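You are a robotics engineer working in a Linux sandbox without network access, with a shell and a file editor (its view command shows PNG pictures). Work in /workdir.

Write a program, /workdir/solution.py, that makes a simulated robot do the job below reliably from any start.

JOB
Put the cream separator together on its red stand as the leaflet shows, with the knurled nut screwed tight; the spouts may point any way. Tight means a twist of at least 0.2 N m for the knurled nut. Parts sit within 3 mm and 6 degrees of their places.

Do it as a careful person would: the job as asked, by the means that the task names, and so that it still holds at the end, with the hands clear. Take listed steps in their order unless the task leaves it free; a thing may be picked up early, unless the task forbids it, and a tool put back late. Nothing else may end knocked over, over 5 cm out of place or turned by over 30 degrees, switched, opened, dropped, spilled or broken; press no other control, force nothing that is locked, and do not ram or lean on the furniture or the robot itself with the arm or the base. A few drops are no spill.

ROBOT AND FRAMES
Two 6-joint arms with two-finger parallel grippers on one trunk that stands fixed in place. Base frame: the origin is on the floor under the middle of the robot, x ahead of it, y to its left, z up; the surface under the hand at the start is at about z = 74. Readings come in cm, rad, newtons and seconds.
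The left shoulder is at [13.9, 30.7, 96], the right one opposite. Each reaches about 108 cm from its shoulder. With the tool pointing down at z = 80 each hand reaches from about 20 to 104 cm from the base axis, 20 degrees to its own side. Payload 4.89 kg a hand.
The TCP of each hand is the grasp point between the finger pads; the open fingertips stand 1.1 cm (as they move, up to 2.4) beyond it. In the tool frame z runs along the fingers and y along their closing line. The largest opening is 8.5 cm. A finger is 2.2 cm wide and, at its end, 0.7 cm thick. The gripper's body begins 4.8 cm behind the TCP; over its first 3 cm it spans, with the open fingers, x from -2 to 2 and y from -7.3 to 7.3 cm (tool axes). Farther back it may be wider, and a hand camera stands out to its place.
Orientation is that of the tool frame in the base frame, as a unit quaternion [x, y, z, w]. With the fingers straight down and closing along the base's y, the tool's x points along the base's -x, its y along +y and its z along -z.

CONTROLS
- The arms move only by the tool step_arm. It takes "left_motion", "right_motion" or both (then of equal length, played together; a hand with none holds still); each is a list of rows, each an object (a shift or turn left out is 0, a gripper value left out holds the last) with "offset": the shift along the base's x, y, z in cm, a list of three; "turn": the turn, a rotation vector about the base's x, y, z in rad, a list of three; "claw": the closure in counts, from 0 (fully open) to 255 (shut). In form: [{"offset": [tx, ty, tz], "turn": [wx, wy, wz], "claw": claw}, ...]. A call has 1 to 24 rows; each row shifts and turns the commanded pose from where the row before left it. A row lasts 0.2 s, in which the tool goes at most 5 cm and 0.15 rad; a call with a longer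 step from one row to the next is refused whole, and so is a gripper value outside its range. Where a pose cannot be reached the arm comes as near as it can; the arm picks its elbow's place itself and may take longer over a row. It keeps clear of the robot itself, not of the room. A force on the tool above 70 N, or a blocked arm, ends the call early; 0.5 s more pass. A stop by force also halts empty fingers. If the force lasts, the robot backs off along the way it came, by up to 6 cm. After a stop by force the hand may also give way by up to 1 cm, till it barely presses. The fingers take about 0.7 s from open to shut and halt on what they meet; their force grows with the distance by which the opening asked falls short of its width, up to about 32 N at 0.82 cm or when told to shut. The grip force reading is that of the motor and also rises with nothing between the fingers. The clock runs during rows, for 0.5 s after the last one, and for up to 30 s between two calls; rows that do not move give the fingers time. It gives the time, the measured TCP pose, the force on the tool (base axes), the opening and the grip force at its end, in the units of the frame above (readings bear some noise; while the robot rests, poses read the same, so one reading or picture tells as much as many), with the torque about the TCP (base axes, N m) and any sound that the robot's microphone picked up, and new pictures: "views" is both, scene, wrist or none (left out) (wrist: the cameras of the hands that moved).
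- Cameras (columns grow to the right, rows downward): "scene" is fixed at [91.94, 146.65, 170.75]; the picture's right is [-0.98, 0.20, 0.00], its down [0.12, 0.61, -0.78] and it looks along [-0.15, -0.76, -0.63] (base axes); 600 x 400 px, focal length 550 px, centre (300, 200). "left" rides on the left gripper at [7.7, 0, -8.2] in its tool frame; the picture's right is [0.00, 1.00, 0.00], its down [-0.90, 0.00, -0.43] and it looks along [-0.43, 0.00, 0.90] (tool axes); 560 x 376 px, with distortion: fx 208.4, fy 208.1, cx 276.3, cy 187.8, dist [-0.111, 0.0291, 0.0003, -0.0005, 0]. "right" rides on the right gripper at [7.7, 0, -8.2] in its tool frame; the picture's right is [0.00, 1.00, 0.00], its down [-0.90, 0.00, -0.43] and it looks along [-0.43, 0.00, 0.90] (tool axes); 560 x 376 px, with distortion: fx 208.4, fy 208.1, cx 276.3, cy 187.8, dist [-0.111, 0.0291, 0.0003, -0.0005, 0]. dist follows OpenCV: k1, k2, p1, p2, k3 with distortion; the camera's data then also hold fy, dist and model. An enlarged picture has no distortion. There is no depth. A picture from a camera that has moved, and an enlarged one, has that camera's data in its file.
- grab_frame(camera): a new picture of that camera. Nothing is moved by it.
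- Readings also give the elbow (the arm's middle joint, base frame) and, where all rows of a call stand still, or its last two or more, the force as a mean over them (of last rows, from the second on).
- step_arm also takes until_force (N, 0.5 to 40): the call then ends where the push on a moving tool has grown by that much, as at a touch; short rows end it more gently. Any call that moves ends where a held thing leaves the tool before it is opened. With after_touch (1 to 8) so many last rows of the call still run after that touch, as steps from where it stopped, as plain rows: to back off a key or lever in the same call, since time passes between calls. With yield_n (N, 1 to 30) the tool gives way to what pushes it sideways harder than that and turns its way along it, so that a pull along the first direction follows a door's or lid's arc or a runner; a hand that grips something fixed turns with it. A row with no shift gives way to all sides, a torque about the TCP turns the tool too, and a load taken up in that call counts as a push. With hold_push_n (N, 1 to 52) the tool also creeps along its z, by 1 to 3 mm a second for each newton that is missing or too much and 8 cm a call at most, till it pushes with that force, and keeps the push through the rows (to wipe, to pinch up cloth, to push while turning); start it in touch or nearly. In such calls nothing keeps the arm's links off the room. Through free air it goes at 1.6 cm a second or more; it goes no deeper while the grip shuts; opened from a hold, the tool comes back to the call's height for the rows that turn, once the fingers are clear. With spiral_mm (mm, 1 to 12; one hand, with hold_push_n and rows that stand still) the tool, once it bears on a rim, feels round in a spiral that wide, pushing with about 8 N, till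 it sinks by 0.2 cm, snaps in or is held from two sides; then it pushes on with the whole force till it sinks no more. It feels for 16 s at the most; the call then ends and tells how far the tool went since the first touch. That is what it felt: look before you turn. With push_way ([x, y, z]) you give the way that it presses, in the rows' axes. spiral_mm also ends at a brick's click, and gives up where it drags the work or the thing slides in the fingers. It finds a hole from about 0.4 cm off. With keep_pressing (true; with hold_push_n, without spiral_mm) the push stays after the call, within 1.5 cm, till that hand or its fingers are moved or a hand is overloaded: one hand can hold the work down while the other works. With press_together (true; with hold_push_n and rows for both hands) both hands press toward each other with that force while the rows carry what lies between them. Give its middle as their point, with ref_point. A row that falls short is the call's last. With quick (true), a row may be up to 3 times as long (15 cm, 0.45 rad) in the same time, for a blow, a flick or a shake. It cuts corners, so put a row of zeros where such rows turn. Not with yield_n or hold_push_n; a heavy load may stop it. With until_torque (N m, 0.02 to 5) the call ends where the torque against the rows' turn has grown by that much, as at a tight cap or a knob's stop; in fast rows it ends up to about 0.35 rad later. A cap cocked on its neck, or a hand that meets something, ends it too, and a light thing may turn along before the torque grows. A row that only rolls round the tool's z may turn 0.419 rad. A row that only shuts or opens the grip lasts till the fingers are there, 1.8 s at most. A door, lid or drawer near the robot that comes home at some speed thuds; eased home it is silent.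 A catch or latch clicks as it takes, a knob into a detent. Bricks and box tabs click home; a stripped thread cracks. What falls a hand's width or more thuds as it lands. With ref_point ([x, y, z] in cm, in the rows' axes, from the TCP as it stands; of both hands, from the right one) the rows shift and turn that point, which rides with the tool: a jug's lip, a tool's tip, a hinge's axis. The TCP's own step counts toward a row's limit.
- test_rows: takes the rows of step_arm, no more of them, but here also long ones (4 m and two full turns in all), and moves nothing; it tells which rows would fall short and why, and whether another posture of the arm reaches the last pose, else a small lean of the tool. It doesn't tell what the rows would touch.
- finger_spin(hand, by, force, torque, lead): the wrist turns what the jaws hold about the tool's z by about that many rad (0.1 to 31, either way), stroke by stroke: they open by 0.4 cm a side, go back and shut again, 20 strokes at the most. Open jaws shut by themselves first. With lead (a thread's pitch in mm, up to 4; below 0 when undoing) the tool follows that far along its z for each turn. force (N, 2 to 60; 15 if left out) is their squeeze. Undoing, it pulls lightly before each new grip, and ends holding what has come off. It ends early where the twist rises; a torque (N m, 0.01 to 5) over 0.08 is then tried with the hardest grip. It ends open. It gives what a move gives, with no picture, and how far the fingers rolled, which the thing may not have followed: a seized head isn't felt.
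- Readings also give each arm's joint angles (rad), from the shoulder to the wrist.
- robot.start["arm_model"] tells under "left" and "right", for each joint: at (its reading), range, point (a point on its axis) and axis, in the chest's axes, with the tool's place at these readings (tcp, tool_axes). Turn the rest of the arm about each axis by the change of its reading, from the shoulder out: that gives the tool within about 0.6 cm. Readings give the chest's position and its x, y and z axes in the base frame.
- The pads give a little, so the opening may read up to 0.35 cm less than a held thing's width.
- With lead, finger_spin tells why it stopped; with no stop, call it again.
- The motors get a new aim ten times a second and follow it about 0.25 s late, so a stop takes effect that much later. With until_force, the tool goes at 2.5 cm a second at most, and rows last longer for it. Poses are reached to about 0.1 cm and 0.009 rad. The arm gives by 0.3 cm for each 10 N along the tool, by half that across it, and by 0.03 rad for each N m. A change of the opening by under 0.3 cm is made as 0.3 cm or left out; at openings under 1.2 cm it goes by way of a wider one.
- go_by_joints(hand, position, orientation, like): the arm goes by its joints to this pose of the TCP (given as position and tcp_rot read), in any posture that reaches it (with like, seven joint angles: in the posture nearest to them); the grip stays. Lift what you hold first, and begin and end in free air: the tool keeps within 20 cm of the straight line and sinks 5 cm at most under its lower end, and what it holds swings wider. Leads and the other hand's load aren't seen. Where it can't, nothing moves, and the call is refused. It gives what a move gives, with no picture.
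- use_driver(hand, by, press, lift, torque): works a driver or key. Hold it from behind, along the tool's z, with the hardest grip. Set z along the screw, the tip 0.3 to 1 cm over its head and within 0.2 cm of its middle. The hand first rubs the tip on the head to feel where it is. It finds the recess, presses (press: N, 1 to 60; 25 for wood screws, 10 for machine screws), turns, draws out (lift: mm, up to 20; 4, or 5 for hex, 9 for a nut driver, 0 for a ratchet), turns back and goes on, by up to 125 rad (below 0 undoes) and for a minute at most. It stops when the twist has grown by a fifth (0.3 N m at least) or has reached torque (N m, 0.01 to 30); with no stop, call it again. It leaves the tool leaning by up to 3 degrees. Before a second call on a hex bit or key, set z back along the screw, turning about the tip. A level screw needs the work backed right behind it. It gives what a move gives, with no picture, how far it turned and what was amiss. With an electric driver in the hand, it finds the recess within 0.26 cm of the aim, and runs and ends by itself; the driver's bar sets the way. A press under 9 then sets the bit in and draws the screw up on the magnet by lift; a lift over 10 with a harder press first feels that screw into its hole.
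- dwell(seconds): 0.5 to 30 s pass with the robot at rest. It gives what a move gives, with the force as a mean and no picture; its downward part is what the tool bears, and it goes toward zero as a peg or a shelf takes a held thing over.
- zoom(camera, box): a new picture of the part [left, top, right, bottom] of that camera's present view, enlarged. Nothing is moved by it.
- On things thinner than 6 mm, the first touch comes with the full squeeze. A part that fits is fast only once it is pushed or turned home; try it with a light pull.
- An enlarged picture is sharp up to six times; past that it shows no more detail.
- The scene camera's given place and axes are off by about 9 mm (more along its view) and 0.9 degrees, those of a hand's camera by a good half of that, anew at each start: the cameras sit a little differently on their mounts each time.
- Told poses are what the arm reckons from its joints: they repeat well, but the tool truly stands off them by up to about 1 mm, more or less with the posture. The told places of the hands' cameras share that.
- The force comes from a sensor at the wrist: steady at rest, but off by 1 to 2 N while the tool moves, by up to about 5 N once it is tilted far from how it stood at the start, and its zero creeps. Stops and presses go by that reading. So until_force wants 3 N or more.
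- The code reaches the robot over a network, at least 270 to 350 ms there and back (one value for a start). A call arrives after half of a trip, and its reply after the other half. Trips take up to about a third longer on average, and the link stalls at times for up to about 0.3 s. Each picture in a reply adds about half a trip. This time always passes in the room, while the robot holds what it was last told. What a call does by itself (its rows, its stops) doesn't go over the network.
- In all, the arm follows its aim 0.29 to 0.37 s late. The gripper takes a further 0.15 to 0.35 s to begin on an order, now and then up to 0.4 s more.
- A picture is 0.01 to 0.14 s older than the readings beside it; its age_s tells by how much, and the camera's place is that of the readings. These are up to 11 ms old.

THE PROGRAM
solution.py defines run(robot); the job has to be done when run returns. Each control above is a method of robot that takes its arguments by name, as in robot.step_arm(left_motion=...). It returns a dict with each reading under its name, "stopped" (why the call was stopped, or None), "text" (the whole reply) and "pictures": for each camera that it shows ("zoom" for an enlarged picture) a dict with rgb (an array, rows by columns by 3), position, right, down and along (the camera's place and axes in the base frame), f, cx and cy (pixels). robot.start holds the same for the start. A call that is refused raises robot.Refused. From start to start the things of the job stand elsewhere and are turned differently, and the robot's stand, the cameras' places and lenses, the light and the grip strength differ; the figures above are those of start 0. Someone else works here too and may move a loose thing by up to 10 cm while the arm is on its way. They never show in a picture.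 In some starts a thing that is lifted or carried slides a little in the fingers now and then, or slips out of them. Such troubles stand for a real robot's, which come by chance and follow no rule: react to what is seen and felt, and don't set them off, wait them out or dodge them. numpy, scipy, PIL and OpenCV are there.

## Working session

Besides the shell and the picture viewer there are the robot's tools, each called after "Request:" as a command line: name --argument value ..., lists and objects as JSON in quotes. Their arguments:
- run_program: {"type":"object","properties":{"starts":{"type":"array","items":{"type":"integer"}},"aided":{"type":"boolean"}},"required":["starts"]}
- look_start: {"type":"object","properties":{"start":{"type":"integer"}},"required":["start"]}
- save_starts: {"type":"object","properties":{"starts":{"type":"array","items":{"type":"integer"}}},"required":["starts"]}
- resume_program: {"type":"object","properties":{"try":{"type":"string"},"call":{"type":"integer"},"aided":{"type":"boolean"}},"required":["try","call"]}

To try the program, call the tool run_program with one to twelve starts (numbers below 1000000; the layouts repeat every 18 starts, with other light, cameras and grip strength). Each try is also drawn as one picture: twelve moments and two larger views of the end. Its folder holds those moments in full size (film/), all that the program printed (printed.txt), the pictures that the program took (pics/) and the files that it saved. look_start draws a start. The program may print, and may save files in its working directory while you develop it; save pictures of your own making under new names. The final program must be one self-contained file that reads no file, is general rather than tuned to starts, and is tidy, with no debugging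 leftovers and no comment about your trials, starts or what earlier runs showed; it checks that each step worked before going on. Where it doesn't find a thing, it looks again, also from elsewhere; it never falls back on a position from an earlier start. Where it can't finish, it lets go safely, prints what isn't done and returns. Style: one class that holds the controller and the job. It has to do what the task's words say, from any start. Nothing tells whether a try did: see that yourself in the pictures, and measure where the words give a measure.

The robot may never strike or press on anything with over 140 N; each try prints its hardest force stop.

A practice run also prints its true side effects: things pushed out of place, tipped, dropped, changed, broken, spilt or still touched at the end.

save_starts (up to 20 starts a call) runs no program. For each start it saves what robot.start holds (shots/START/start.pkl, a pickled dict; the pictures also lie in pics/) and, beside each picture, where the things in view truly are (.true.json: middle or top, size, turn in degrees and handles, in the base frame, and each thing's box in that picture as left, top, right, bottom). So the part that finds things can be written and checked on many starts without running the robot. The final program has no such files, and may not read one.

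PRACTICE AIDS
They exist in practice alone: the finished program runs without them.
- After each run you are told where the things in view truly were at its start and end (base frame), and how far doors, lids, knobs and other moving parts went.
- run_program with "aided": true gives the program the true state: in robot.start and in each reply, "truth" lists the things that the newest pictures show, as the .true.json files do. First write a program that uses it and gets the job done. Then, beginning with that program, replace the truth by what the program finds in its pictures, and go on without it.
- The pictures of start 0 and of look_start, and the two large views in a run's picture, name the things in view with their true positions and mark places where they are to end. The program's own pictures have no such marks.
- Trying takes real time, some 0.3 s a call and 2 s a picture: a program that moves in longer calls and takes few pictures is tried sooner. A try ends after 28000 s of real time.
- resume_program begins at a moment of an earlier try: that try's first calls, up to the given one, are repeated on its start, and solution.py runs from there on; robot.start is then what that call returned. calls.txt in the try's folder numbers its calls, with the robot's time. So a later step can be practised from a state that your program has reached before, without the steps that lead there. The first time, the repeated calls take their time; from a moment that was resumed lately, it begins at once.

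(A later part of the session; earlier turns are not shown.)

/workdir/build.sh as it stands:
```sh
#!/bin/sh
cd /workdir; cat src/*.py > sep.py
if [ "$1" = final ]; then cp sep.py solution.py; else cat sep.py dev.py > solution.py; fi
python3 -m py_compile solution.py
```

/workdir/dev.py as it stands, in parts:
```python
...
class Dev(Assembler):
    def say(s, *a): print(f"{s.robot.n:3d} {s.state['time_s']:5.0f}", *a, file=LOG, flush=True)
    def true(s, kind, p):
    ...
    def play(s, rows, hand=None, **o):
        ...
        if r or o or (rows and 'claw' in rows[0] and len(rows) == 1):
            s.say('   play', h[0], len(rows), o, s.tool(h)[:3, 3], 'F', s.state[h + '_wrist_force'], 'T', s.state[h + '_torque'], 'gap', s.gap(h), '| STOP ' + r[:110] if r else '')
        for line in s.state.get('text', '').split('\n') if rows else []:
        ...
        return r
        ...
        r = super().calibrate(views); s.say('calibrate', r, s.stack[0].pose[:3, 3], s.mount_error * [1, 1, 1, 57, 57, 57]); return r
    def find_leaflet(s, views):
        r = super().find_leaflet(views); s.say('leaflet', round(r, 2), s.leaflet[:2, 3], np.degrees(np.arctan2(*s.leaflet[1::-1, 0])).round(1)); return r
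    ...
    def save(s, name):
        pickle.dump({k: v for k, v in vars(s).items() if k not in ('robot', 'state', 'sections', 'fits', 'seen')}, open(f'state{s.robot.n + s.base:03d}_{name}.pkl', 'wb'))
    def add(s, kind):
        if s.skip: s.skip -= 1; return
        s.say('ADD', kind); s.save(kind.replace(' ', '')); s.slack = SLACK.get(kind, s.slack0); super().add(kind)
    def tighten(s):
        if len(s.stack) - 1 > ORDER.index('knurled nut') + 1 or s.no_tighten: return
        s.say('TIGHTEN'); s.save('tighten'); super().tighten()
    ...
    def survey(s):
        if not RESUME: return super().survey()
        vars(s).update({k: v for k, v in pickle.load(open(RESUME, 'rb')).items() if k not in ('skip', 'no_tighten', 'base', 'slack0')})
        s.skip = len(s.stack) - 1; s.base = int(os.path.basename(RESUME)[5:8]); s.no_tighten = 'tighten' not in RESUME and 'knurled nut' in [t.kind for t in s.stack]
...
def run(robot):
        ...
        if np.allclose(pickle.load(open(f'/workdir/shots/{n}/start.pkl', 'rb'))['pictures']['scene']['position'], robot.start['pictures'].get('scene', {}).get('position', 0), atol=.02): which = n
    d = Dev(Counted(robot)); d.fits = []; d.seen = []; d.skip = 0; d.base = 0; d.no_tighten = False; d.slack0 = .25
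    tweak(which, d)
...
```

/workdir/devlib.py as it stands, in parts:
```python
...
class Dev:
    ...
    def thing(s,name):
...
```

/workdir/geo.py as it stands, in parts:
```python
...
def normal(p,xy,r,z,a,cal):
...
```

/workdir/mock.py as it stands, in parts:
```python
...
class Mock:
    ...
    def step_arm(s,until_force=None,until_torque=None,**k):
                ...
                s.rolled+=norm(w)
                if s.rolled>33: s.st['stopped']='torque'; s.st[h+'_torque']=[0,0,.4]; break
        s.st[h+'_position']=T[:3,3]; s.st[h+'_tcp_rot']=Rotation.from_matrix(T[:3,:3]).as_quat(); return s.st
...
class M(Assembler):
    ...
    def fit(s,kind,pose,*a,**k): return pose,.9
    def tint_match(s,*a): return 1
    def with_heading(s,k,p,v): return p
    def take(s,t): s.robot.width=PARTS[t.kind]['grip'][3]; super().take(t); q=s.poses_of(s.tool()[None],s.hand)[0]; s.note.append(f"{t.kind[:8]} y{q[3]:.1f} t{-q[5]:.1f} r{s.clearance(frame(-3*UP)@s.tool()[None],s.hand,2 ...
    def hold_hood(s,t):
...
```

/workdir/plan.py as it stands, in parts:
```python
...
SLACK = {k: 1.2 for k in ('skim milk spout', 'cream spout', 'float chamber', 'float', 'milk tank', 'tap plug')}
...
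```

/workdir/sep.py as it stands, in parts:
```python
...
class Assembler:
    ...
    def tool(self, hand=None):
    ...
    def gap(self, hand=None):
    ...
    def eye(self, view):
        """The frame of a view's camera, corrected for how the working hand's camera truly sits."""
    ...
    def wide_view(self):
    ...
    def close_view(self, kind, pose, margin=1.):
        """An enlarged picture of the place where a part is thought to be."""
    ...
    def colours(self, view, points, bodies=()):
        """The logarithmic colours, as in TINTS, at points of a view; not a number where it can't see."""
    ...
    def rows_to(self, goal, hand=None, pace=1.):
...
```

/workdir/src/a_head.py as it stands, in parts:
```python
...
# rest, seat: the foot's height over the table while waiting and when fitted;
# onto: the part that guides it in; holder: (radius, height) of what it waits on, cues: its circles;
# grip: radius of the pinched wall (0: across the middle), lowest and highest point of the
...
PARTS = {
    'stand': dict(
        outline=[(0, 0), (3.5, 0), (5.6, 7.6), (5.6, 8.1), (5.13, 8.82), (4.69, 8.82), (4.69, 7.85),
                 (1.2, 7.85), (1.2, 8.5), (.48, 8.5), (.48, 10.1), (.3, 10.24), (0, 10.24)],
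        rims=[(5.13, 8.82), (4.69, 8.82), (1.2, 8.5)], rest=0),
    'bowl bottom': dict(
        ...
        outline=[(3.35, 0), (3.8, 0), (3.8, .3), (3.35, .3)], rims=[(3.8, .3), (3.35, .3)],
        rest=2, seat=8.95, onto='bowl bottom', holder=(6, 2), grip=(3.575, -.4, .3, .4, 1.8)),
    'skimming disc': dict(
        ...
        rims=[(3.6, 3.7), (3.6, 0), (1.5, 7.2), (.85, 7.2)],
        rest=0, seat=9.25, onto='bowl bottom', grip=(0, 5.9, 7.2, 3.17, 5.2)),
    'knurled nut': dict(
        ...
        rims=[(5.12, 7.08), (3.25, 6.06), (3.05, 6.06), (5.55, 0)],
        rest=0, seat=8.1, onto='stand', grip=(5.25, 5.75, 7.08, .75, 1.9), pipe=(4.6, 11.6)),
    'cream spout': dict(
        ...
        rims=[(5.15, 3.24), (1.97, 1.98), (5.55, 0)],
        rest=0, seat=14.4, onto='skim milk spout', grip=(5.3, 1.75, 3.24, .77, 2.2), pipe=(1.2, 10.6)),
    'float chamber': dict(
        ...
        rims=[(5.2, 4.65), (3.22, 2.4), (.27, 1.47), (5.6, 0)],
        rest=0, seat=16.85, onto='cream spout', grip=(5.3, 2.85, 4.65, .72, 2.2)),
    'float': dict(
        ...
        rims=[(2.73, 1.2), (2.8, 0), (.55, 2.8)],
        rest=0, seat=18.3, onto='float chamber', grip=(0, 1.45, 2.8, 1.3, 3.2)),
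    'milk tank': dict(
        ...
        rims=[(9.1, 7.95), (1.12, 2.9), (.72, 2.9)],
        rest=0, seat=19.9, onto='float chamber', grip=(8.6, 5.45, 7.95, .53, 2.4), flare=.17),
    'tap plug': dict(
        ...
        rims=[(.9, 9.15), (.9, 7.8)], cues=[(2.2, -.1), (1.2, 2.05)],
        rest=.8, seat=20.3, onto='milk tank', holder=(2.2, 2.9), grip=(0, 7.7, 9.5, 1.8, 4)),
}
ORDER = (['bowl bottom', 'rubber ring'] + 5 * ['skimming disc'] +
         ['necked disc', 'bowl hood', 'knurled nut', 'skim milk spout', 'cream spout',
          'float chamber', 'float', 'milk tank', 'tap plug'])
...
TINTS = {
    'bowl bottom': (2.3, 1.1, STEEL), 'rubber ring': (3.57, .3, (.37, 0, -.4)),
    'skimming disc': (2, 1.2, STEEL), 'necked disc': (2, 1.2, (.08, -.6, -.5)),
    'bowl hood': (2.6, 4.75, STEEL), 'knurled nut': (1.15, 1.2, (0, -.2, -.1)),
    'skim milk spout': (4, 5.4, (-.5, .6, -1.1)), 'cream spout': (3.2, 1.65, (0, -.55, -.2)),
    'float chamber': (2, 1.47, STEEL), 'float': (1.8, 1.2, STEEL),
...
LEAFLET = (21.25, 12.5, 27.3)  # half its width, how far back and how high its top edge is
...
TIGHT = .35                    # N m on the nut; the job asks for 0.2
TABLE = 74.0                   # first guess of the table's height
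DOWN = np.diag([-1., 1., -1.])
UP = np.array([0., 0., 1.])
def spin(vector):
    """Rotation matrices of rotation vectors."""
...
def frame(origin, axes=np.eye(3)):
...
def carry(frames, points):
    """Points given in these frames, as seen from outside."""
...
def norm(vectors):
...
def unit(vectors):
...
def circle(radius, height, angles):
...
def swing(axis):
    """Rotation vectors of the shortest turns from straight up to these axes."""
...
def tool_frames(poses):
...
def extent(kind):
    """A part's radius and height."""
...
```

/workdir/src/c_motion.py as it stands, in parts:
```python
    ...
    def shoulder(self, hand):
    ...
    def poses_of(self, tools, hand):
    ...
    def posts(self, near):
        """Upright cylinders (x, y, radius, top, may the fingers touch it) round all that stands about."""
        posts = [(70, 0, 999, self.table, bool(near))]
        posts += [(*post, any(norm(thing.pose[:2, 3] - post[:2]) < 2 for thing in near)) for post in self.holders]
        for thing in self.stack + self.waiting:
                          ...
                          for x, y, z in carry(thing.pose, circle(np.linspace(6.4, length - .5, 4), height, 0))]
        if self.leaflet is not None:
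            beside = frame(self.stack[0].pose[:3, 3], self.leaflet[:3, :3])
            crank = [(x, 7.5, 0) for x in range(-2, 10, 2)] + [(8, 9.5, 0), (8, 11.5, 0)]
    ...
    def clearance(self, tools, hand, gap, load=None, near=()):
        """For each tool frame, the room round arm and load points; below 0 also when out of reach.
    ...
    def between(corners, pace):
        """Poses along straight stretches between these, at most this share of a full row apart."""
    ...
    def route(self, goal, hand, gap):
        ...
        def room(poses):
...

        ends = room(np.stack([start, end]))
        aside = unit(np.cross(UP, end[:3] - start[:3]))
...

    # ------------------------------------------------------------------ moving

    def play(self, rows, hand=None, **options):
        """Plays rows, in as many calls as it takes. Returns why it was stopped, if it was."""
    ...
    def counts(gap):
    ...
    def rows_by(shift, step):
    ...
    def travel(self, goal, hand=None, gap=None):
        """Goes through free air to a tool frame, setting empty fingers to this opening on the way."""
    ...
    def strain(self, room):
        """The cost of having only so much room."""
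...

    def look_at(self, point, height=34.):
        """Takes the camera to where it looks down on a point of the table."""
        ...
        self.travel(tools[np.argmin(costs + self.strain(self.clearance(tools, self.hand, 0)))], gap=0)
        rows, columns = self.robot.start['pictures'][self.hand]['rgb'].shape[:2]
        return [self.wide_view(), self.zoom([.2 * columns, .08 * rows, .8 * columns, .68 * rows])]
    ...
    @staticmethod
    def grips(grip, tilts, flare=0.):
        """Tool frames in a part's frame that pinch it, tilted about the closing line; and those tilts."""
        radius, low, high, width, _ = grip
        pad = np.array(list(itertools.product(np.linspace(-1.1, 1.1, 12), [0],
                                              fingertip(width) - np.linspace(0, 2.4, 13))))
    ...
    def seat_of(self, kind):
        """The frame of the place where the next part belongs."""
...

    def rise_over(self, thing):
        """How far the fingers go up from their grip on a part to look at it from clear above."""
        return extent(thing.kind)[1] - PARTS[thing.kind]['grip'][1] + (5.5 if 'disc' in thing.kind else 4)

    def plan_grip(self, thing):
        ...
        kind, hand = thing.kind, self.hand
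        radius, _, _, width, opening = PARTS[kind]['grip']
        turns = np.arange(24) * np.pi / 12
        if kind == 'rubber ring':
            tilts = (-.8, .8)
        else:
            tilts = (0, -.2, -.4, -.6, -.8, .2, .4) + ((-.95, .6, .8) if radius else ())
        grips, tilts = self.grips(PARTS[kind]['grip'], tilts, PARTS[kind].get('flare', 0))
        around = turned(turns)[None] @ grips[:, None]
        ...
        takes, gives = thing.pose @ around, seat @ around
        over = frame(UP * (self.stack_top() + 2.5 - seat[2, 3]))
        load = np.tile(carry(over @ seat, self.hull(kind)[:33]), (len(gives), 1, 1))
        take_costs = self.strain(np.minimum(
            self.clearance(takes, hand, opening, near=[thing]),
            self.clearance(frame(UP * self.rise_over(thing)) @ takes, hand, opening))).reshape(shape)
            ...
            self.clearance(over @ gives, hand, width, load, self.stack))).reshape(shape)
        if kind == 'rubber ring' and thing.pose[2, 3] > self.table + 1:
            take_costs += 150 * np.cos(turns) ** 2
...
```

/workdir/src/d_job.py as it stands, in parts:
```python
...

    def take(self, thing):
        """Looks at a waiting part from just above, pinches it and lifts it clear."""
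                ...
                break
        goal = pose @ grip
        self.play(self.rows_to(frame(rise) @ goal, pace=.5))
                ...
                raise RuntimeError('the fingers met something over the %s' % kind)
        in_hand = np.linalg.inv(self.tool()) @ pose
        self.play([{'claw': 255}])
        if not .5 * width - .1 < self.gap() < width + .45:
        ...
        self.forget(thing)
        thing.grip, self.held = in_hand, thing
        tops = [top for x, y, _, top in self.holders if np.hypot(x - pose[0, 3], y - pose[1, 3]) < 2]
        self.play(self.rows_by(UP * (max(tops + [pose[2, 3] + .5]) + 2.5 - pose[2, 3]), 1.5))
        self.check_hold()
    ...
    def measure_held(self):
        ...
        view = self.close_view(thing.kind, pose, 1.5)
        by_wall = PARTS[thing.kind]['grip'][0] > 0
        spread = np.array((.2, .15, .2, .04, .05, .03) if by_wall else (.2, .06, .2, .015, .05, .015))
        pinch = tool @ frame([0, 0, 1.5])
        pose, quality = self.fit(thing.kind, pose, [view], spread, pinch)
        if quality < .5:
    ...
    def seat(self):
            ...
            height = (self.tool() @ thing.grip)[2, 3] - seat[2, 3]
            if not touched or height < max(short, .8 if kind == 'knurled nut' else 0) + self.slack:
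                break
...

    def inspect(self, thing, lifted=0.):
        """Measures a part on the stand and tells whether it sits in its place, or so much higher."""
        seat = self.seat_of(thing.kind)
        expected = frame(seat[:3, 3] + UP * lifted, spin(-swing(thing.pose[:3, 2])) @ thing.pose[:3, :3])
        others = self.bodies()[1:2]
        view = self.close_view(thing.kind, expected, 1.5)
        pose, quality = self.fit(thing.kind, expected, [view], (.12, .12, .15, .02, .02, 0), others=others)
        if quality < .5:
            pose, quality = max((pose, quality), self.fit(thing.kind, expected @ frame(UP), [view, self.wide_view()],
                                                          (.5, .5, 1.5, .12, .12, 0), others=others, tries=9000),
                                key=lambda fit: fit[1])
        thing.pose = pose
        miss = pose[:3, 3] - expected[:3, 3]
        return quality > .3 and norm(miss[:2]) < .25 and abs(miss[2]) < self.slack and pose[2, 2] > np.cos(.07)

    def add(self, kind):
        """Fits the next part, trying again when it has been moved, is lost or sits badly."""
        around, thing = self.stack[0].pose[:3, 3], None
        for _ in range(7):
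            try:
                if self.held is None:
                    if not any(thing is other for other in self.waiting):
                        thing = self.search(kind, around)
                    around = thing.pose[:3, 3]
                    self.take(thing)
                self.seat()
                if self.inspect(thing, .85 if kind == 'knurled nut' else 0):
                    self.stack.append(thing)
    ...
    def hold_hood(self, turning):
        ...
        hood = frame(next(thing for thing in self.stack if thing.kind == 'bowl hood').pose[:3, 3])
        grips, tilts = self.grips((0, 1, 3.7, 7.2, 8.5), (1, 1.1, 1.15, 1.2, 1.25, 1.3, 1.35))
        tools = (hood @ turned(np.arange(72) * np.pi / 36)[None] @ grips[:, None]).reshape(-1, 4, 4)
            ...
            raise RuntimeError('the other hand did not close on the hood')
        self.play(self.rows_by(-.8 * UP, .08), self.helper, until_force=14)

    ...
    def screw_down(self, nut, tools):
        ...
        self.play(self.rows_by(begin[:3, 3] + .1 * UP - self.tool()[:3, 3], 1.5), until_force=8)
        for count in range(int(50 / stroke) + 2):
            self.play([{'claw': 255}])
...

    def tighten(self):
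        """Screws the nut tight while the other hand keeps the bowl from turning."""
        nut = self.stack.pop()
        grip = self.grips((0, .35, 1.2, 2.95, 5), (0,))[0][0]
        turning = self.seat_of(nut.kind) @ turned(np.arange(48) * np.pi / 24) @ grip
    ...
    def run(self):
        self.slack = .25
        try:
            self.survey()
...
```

```bash
cd /workdir; python3 - <<'E'
def sub(p,*pairs):
    s=open(p).read()
    for a,b in zip(pairs[::2],pairs[1::2]):
        assert s.count(a)==1,(p,a,s.count(a))
        s=s.replace(a,b)
    open(p,'w').write(s)
def block(p,start,end,new):
    s=open(p).read(); i=s.index(start); j=s.index(end,i); open(p,'w').write(s[:i]+new+s[j:])
sub('src/a_head.py',
"rest=2, seat=8.95, onto","rest=2, seat=8.95, drop=1.15, onto",
"rest=0, seat=9.25, onto","rest=0, seat=9.2, onto",
"rest=0, seat=8.1, onto","rest=0, seat=8.1, drop=.2, onto",
"rest=0, seat=14.4, onto","rest=0, seat=14.35, drop=.2, onto",
"rest=0, seat=16.85, onto","rest=0, seat=17, drop=.2, onto",
"rest=0, seat=18.3, onto","rest=0, seat=18.5, onto",
"rest=0, seat=19.9, onto='float chamber', grip=(8.6, 5.45, 7.95, .53, 2.4)","rest=0, seat=21, drop=.2, onto='float chamber', grip=(8.6, 5.45, 7.95, .45, 2.4)",
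"seat=20.3","seat=21.7",
"# onto: the part that guides it in;","# drop: how far over its seat it is let go;\n# onto: the part that guides it in;",
"TABLE = 74.0 ","SLACK = .25                    # how far from its seat a fitted part may be; the job allows 0.3\nTABLE = 74.0 ")
sub('src/c_motion.py',
"        posts = [(70, 0, 999, self.table, bool(near))]\n",
"        posts = [(70, 0, 999, self.table + (LEAFLET[2] if self.leaflet is None else 0), bool(near))]\n",
"""        radius, _, _, width, opening = PARTS[kind]['grip']
        turns = np.arange(24) * np.pi / 12
""","""        radius, low, high, width, opening = PARTS[kind]['grip']
        on_holder = abs(thing.pose[2, 3] - self.table - PARTS[kind]['rest']) < .3
        near = [thing] + (self.stack if self.over_stand(thing) else [])
        turns = np.arange(24) * np.pi / 12
""",
"self.grips(PARTS[kind]['grip'], tilts, PARTS[kind].get('flare', 0))","self.grips(radius, low if on_holder else max(low, .05), high, width, tilts,\n                                  PARTS[kind].get('flare', 0))",
"    def grips(grip, tilts, flare=0.):","    def grips(radius, low, high, width, tilts, flare=0.):",
"        radius, low, high, width, _ = grip\n","",
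"self.clearance(takes, hand, opening, near=[thing])","self.clearance(takes, hand, opening, near=near)",
"kind == 'rubber ring' and thing.pose[2, 3] > self.table + 1:","kind == 'rubber ring' and on_holder:",
"    def rise_over(self, thing):","""    def over_stand(self, thing):
        return norm(thing.pose[:2, 3] - self.stack[0].pose[:2, 3]) < 4

    def rise_over(self, thing):""",
"""        return extent(thing.kind)[1] - PARTS[thing.kind]['grip'][1] + (5.5 if 'disc' in thing.kind else 4)
""","""        top = max(extent(thing.kind)[1], self.stack_top() - thing.pose[2, 3] if self.over_stand(thing) else 0)
        return top - PARTS[thing.kind]['grip'][1] + (5.5 if 'disc' in thing.kind else 4)
""")
block('src/c_motion.py',"        ends = room(np.stack([start, end]))","    # ------------------------------------------------------------------ moving",'''        def lack(way):
            """How much room is wanting along a way; less is asked near ends that have little."""
            poses = self.between(way, .4)
            wanted = [free + .3 * norm(poses[:, :3] - pose[:3]) - .1 for free, pose in zip(ends, (start, end))]
            return np.maximum(np.minimum(3, np.minimum(*wanted)) - room(poses), 0)[1:]

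        ends = np.maximum(room(np.stack([start, end])), 0)
        if not lack([start, end]).any():
            return [start, end]
        aside = unit(np.cross(UP, end[:3] - start[:3]))
        levels = [min(start[2], end[2]) + 3] + [max(start[2], end[2]) + more for more in (0, 4, 9, 15, 22, 30)]
        ways = []
        for level, draw, bend in itertools.product(levels, (0, 7, 16), (0, 10, -10, 22, -22)):
            first, last = start.copy(), end.copy()
            for corner in (first, last):
                home = self.shoulder(hand)[:2] - corner[:2]
                corner[:2] += unit(home) * np.clip(norm(home) - 70, 0, draw)
                corner[2] = max(corner[2], level)
            ways.append(np.array([start, first, (first + last) / 2 + np.r_[bend * aside, 0, 0, 0], last, end]))
        ways.sort(key=lambda way: len(self.between(way, .25)) + .5 * way[:, 2].max())
        best, least = None, np.inf
        for count in range(len(ways) + 900):
            way = ways[count] if count < len(ways) else best + np.outer(
                np.eye(5)[self.random.integers(1, 4)],
                self.random.normal(size=6) * (5, 5, 5, .3, .1, .1) * self.random.choice([.3, 1, 2]))
            cost = norm(lack(way))
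            if cost < least:
                best, least = way, cost
            if least < (.3 if count > len(ways) else 1e-6):
                break
        if lack(best).max() > 2:
            raise RuntimeError('there is no clear way for the %s hand' % hand)
        return best

''')
block('src/c_motion.py',"    def look_at(self, point","        rows, columns = self.robot.start",'''    def aim_at(self, point, distance):
        """Takes the camera to where it sees a point from about this far, clear of the shut fingers."""
        home = point[:2] - self.shoulder(self.hand)[:2]
        turns, tilts, factors = np.array(list(itertools.product((0, .6, -.6, 1.3, -1.3), np.arange(5) * .2,
                                                                (1, 1.25, 1.6)))).T
        poses = np.c_[np.tile(point, (len(turns), 1)), np.arctan2(home[1], home[0]) + turns, 0 * tilts, -tilts]
        tools = tool_frames(poses) @ frame(np.outer(factors * distance, (.23, 0, -1)) - (5.8, 0, 0))
        costs = np.abs(turns) + 5 * tilts + 4 * factors + self.strain(self.clearance(tools, self.hand, 0))
        self.travel(tools[np.argmin(costs)], gap=0)

    def look_at(self, point, distance=34.):
        """A wide and an enlarged view of the table round a point."""
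        self.aim_at(point, distance)
''')
block('src/d_job.py',"    def take(self, thing):","        goal = pose @ grip",'''    def locate(self, thing, views, spread):
        """Measures a waiting part anew and tells how far from its known place it is."""
        kind, before = thing.kind, thing.pose
        pose, quality = self.fit(kind, before, views, (spread, spread, .03, 0, 0, 0))
        if quality < .4 or not self.over_stand(thing) and self.tint_match(kind, pose, views) < .05:
            self.forget(thing)
            raise RuntimeError('the %s is not where it was' % kind)
        thing.pose = pose
        return norm(pose[:3, 3] - before[:3, 3])

    def take(self, thing):
        """Looks at a waiting part from just above, pinches it and lifts it clear."""
        kind = thing.kind
        radius, low, high, width, opening = PARTS[kind]['grip']
        for _ in range(3):
            if 'pipe' in PARTS[kind]:
                views = self.look_at(thing.pose[:3, 3] + 3 * UP, 22)
                self.locate(thing, views, 1)
                thing.pose = self.with_heading(kind, thing.pose, views)
            grip, rise = self.plan_grip(thing), UP * self.rise_over(thing)
            self.travel(frame(rise) @ thing.pose @ grip, gap=opening)
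            if self.locate(thing, [self.close_view(kind, thing.pose, 1.5)], .5) < 1:
                break
        pose = thing.pose
''')
sub('src/d_job.py',
"""        in_hand = np.linalg.inv(self.tool()) @ pose
""","""        back = np.linalg.inv(self.tool())
        across = unit(goal[:3, 1] * (1, 1, 0))
        wall = radius * np.sign(across @ (goal[:3, 3] - pose[:3, 3])) * across + UP * (low + high) / 2
        pinch = frame(pose[:3, 3] + wall, np.c_[np.cross(across, UP), across, UP])
""",
"        thing.grip, self.held = in_hand, thing\n","        thing.grip, thing.pinch, self.held = back @ pose, back @ pinch, thing\n",
"""        self.play(self.rows_by(UP * (max(tops +""","""        tops += [self.stack_top()] if self.over_stand(thing) else []
        self.play(self.rows_by(UP * (max(tops +""",
"""        by_wall = PARTS[thing.kind]['grip'][0] > 0
        spread = np.array((.2, .15, .2, .04, .05, .03) if by_wall else (.2, .06, .2, .015, .05, .015))
        pinch = tool @ frame([0, 0, 1.5])
""","""        sag = 0 if PARTS[thing.kind]['grip'][0] == 0 else .04 if thing.kind == 'rubber ring' else .08
        spread = np.array((.25, .06 + 1.5 * sag, .2, .015 + sag, .05, .02))
        pinch = tool @ thing.pinch
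""",
"""        if kind == 'rubber ring':
            return 1.15
""","",
"seat[2, 3])\n        return 0\n","seat[2, 3])\n        return PARTS[kind].get('drop', 0)\n",
"if kind == 'knurled nut' else 0) + self.slack:","if kind == 'knurled nut' else 0) + SLACK:",
"        self.slack = .25\n","",
"self.grips((0, 1, 3.7, 7.2, 8.5), (","self.grips(0, 1, 3.7, 7.2, (",
"self.grips((0, .35, 1.2, 2.95, 5), (0,))","self.grips(0, .35, 1.2, 2.95, (0,))",
"        self.play(self.rows_by(-.8 * UP, .08), self.helper, until_force=14)","        self.play(self.rows_by(-.8 * UP, .2), self.helper)")
block('src/d_job.py',"    def inspect(self, thing","    def add(self, kind):",'''    def inspect(self, thing, lifted=0.):
        """Measures a part on the stand and tells whether it sits in its place, or so much higher."""
        kind, others = thing.kind, self.bodies()[1:2]
        expected = frame(self.seat_of(kind)[:3, 3] + UP * lifted, spin(-swing(thing.pose[:3, 2])) @ thing.pose[:3, :3])
        for again in (True,) if kind == 'rubber ring' else (False, True):
            if again:
                self.aim_at(expected[:3, 3] + UP * extent(kind)[1], 13)
            view = self.close_view(kind, expected, 1.5)
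            thing.pose, quality = self.fit(kind, expected, [view], (.12, .12, .15, .02, .02, 0), others=others)
            if again and quality < .6:
                pose, better = self.fit(kind, expected @ frame(UP), [view], (.5, .5, 1.5, .12, .12, 0),
                                        others=others, tries=9000)
                if better > quality + .1:
                    thing.pose, quality = pose, better
            miss = thing.pose[:3, 3] - expected[:3, 3]
            if (quality > (.35 if again else .6) and max(norm(miss[:2]), abs(miss[2])) < SLACK and
                    thing.pose[2, 2] > np.cos(.07) and (kind != 'rubber ring' or self.shows_rubber(view, expected))):
                return True
        return False

    def shows_rubber(self, view, pose):
        """Whether the ring's red shows all round this place, whose steel has edges much like the ring's."""
        points = carry(pose, circle(*TINTS['rubber ring'][:2], np.arange(36) * np.pi / 18))
        redness = self.colours(view, points, self.bodies()[1:2])[:, 0]
        return np.sum(redness > .5) > .85 * np.isfinite(redness).sum()

''')
block('src/d_job.py',"        for count in range(int(50 / stroke) + 2):","    def tighten(self):",'''        snug = False
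        for count in range(int(80 / stroke) + 2):
            idle = self.state[self.hand + '_torque'][2]
            self.play([{'claw': 255}])
            if abs(self.gap() - 2.95) > .4:
                raise RuntimeError('the fingers did not close on the nut')
            if count == 0:
                self.play(self.rows_by(-.2 * UP, .1))
            if snug and self.twist_home(min(stroke, 1.8), idle):
                return True
            yaw = self.poses_of(self.tool()[None], self.hand)[0, 3]
            snug = bool(self.play(self.roll_rows(yaw - poses[order[first], 3], .3), until_torque=.15))
            yaw = self.poses_of(self.tool()[None], self.hand)[0, 3]
            self.play([{'claw': self.counts(4.2)}] + self.roll_rows(yaw - poses[order[last - 1], 3], .41))
        return False

    def twist_home(self, angle, idle):
        """Turns on in small steps, by this angle at most, till the wrist at rest bears the twist asked for."""
        for _ in range(int(angle / .12)):
            self.play(self.roll_rows(.12, .06))
            if self.state[self.hand + '_torque'][2] - idle > TIGHT:
                return True
        return False

''')
sub('dev.py',
"""        s.say('ADD', kind); s.save(kind.replace(' ', '')); s.slack = SLACK.get(kind, s.slack0); super().add(kind)""",
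"""        global SLACK
        if s.only is not None:
            if kind not in s.only: return
            s.only.remove(kind)
        s.say('ADD', kind); s.save(kind.replace(' ', '')); SLACK = SLACKS.get(kind, .25); super().add(kind)""",
"        if len(s.stack) - 1 > ORDER.index('knurled nut') + 1 or s.no_tighten: return","        if s.stack[-1].kind != 'knurled nut' or s.no_tighten: return",
"d.slack0 = .25","d.only = None",
"'base', 'slack0')","'base', 'only')",
"('robot', 'state', 'sections', 'fits', 'seen')}","('robot', 'state', 'sections', 'fits', 'seen') and not callable(v)}",
"s.say('   play', h[0], len(rows), o, s.tool(h)[:3, 3], 'F', s.state[h + '_wrist_force'], 'T', s.state[h + '_torque'], 'gap', s.gap(h), '| STOP ' + r[:110] if r else '')",
"s.say('   play', h[0], len(rows), *[f'{k[6:]}={v}' for k, v in o.items()], s.tool(h)[:3, 3], 'F', *s.state[h + '_wrist_force'], 'T', *s.state[h + '_torque'], 'gap', s.gap(h), '| STOP ' + r[11:55] if r else '')",
"""return f"TRUE {t['centre'][:2]} {t['foot_top_z']} tilt {t['tilt']}\"""","""a = np.radians(t['yaw']); c = np.array(t['centre'][:2]) - ((t['size'][0] - 11.15) / 2 * np.array([np.cos(a), np.sin(a)]) if 'spout' in kind else 0)
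        return f"TRUE {c} {t['foot_top_z']} tilt {t['tilt']} yaw {t['yaw']}\"""",
"    def find_leaflet(s, views):","""    def with_heading(s, kind, pose, views):
        P = super().with_heading(kind, pose, views)
        if 'pipe' in PARTS[kind] or 'ring' in kind: s.say('   heading', kind, round(np.degrees(np.arctan2(P[1, 0], P[0, 0]))), s.true(kind, P[:3, 3])[-9:])
        return P
    def shows_rubber(s, view, pose):
        s.say('   redness', s.colours(view, carry(pose, circle(3.57, .3, np.arange(12) * np.pi / 6)), s.bodies()[1:2])[:, 0], 'steel', s.colours(view, carry(pose, circle(2.6, .6, np.arange(6) * np.pi / 3)), s.bodies()[1:2])[:, 0])
        return super().shows_rubber(view, pose)
    def find_leaflet(s, views):""")
sub('mock.py',"if s.rolled>33: s.st['stopped']='torque'; s.st[h+'_torque']=[0,0,.4]; break","if s.rolled>33: s.st['stopped']='torque'; break",
"    def tint_match(s,*a): return 1","    def tint_match(s,*a): return 1\n    def shows_rubber(s,*a): return True\n    def twist_home(s,*a): return True")
E
for n in 2 6; do python3 mock.py $n > tmp/m$n.txt 2>&1 & done; wait; cat tmp/m{2,6}.txt
```

```text
Not finished: there is no clear way for the right hand. Not fitted: bowl bottom, rubber ring, skimming disc, skimming disc, skimming disc, skimming disc, skimming disc, necked disc, bowl hood, knurled nut, skim milk spout, cream spout, float chamber, float, milk tank, tap plug.
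2 t=0 calls=0 cpu=1 
Not finished: there is no clear way for the right hand. Not fitted: bowl bottom, rubber ring, skimming disc, skimming disc, skimming disc, skimming disc, skimming disc, necked disc, bowl hood, knurled nut, skim milk spout, cream spout, float chamber, float, milk tank, tap plug.
6 t=0 calls=0 cpu=1 
```

```bash
cd /workdir; cat > ed.py <<'E'
def sub(p,*pairs):
    s=open(p).read()
    for a,b in zip(pairs[::2],pairs[1::2]):
        assert s.count(a)==1,(p,a,s.count(a))
        s=s.replace(a,b)
    open(p,'w').write(s)
def block(p,start,end,new):
    s=open(p).read(); i=s.index(start); j=s.index(end,i) if end else len(s); open(p,'w').write(s[:i]+new+s[j:])
E
python3 - <<'E'
from ed import *
sub('src/c_motion.py',"self.table + (LEAFLET[2] if self.leaflet is None else 0), bool(near))]","self.table, bool(near))]",
"""        if self.leaflet is not None:
            beside = frame""","""        if self.leaflet is None:
            posts.append((110, 0, 82, self.table + LEAFLET[2], False))
        else:
            beside = frame""")
E
for n in 2 6; do python3 mock.py $n > tmp/m$n.txt 2>&1 & done; wait; cat tmp/m{2,6}.txt; for n in 3 9; do python3 mock.py $n > tmp/m$n.txt 2>&1 & done; wait; cat tmp/m{3,9}.txt
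```

```text
The separator is put together.
2 t=560 calls=159 cpu=7 bowl bot y-0.7 t-0.0 r6.9|rubber r y-2.4 t-0.8 r4.5|skimming y-0.1 t-0.0 r3.9|skimming y0.2 t-0.0 r4.2|skimming y-0.1 t-0.0 r3.8|skimming y0.2 t-0.0 r4.2|skimming y-0.3 t-0.0 r4.3|necked d y-0.3 t-0.0 r5.7|bowl hoo y-0.3 t-0.0 r4.2|knurled  y-0.3 t-0.0 r6.1|HOLD y0.00 t1.2 r2.0|stroke 5.9|skim mil y-2.5 t-0.8 r3.6|cream sp y0.3 t-0.0 r3.2|float ch y0.4 t-0.0 r6.3|float y0.9 t-0.0 r2.4|milk tan y1.0 t-0.0 r14.6|tap plug y1.0 t-0.0 r9.0
The separator is put together.
6 t=568 calls=159 cpu=19 bowl bot y-0.8 t-0.0 r9.6|rubber r y-1.6 t-0.8 r2.1|skimming y0.0 t-0.0 r3.9|skimming y0.3 t-0.0 r4.2|skimming y0.0 t-0.0 r3.9|skimming y0.3 t-0.0 r4.3|skimming y-0.3 t-0.0 r4.3|necked d y-0.3 t-0.0 r5.7|bowl hoo y-0.2 t-0.0 r4.9|knurled  y-0.2 t-0.0 r5.9|HOLD y-0.00 t1.2 r2.0|stroke 5.9|skim mil y2.9 t-0.6 r5.9|cream sp y0.1 t-0.0 r3.6|float ch y0.3 t-0.0 r4.9|float y2.1 t-0.6 r1.9|milk tan y2.0 t-0.0 r14.2|tap plug y2.1 t-0.0 r9.9
Trying again: the skim milk spout is out of reach
Trying again: the skim milk spout is out of reach
Trying again: the skim milk spout is out of reach
Trying again: the skim milk spout is out of reach
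Trying again: the skim milk spout is out of reach
Trying again: the skim milk spout is out of reach
Trying again: the skim milk spout is out of reach
Not finished: the skim milk spout could not be fitted. Not fitted: skim milk spout, cream spout, float chamber, float, milk tank, tap plug.
3 t=427 calls=119 cpu=6 bowl bot y-0.2 t-0.0 r8.3|rubber r y-0.1 t0.8 r2.3|skimming y0.7 t-0.0 r3.9|skimming y0.4 t-0.0 r4.2|skimming y0.7 t-0.0 r3.9|skimming y0.4 t-0.0 r4.3|skimming y0.9 t-0.0 r4.2|necked d y0.9 t-0.0 r5.8|bowl hoo y-0.1 t-0.0 r1.4|knurled  y0.8 t-0.0 r2.6|HOLD y-1.57 t1.2 r3.7|stroke 5.8
The separator is put together.
9 t=564 calls=160 cpu=7 bowl bot y-0.8 t-0.0 r7.7|rubber r y0.8 t-0.8 r2.3|skimming y0.2 t-0.0 r3.9|skimming y0.5 t-0.0 r4.2|skimming y0.2 t-0.0 r3.9|skimming y-1.6 t-0.0 r4.2|skimming y-1.1 t-0.0 r4.2|necked d y-1.1 t-0.0 r5.7|bowl hoo y0.2 t-0.0 r2.0|knurled  y0.2 t-0.0 r4.9|HOLD y-0.00 t1.2 r2.0|stroke 5.9|skim mil y-2.3 t-0.8 r3.6|cream sp y0.0 t-0.0 r4.2|float ch y0.1 t-0.0 r8.2|float y-0.1 t-0.0 r0.9|milk tan y-0.2 t-0.0 r12.8|tap plug y-0.3 t-0.0 r8.9
```

```bash
cd /workdir; cat > plan.py <<'E'
RESUME = None
SLACKS = {'tap plug': 1.5}
TOP = ['skim milk spout', 'cream spout', 'float chamber', 'float', 'milk tank', 'tap plug']
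def tweak(which, d):
    take0 = d.take
    def take(thing):
        take0(thing)
        if thing.kind == 'skim milk spout':
            for k in range(4):
                r = d.robot.dwell(seconds=1.5); d.state = r; P = d.tool() @ thing.grip; d.close_view(thing.kind, P, 1.5)
                d.say('   HOLD', r[d.hand + '_wrist_force'], r[d.hand + '_torque'], r[d.hand + '_grip_force'], d.gap(), d.true(thing.kind, P[:3, 3]))
    if which in (0, 8, 9, 10): d.only = list(TOP); d.take = take
    if which == 9: PARTS['skim milk spout'].update(grip=(4.3, 5.2, 6.4, 2.55, 3.6), drop=1.3)
    if which == 10: PARTS['skim milk spout'].update(grip=(5.22, 5.45, 7.08, .7, 1.4))
    if which in (1, 5, 4): d.only = ['bowl bottom', 'rubber ring', 'bowl hood', 'knurled nut']
    if which == 1:
        def twist_home(angle, idle):
            for k in range(16):
                d.play(d.roll_rows(.12, .06)); d.say('   TW', k, idle, d.state[d.hand + '_torque'], d.state[d.helper + '_torque'], d.state[d.helper + '_wrist_force'], d.state[d.hand + '_grip_force'])
                if k in (5, 10, 15):
                    r = d.robot.dwell(seconds=2); d.close_view('bowl hood', d.stack[-1].pose, 4)
                    d.say('   rest', r[d.hand + '_torque'], [(t['name'], t['yaw']) for t in d.robot.truth if t['name'] in ('bowl bottom', 'bowl hood', 'knurled nut')])
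            d.play([{'claw': d.counts(3.8)}])
            r = d.robot.finger_spin(hand=d.hand, by=2, force=30, torque=.4, lead=1.5); d.state = r; d.say(r['text'][:600])
            return True
        d.twist_home = twist_home
    if which == 7:
        d.only = TOP[1:]; PARTS['cream spout']['onto'] = 'stand'
        for k in TOP[1:]: PARTS[k]['seat'] -= 6.25
    if which == 3:
        d.only = []; survey0 = d.survey
        def survey():
            survey0()
            blue = [t for t in d.waiting if t.kind == TOP[0]]
            for x, back in ((-17, 12.5), (10, 12.5)):
                p = carry(d.leaflet, np.array([[x, back, 27.3]]))[0]
                home = p[:2] - d.shoulder(d.hand)[:2]
                d.travel(tool_frames(np.r_[p + (0, 0, 6), np.arctan2(home[1], home[0]) + 1.57, 0, 0]), gap=0)
                d.wide_view()
                d.play(d.rows_by(-6 * UP, .25), until_force=4); d.say('TOUCH', p, d.tool()[:3, 3], d.state['text'][:300])
                d.wide_view()
                d.play(d.rows_by(8 * UP, 2))
            p = carry(d.leaflet, np.array([[0, 12.5 * .85, 27.3 * .85]]))[0]; n = d.leaflet[:3, 1]
            g = tool_frames(np.r_[p - 4 * n + 2.4 * UP, np.arctan2(d.leaflet[1, 0], d.leaflet[0, 0]) - np.pi, 0, 0])
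            d.play(d.rows_to(frame(12 * UP) @ g)); d.play(d.rows_by(-12 * UP, 1), until_force=4)
            d.play(d.rows_by(6 * n, .25), until_force=8); d.say('PUSH', p, d.tool()[:3, 3], d.state['text'][:300]); d.wide_view()
            d.play(d.rows_by(-5 * n + 14 * UP, 2))
            for t in blue:
                for dist in (22, 30):
                    v = d.look_at(t.pose[:3, 3] + 3 * UP, dist); d.locate(t, v, 1); t.pose = d.with_heading(t.kind, t.pose, v)
        d.survey = survey
E
./build.sh
```

```text
(no output)
```

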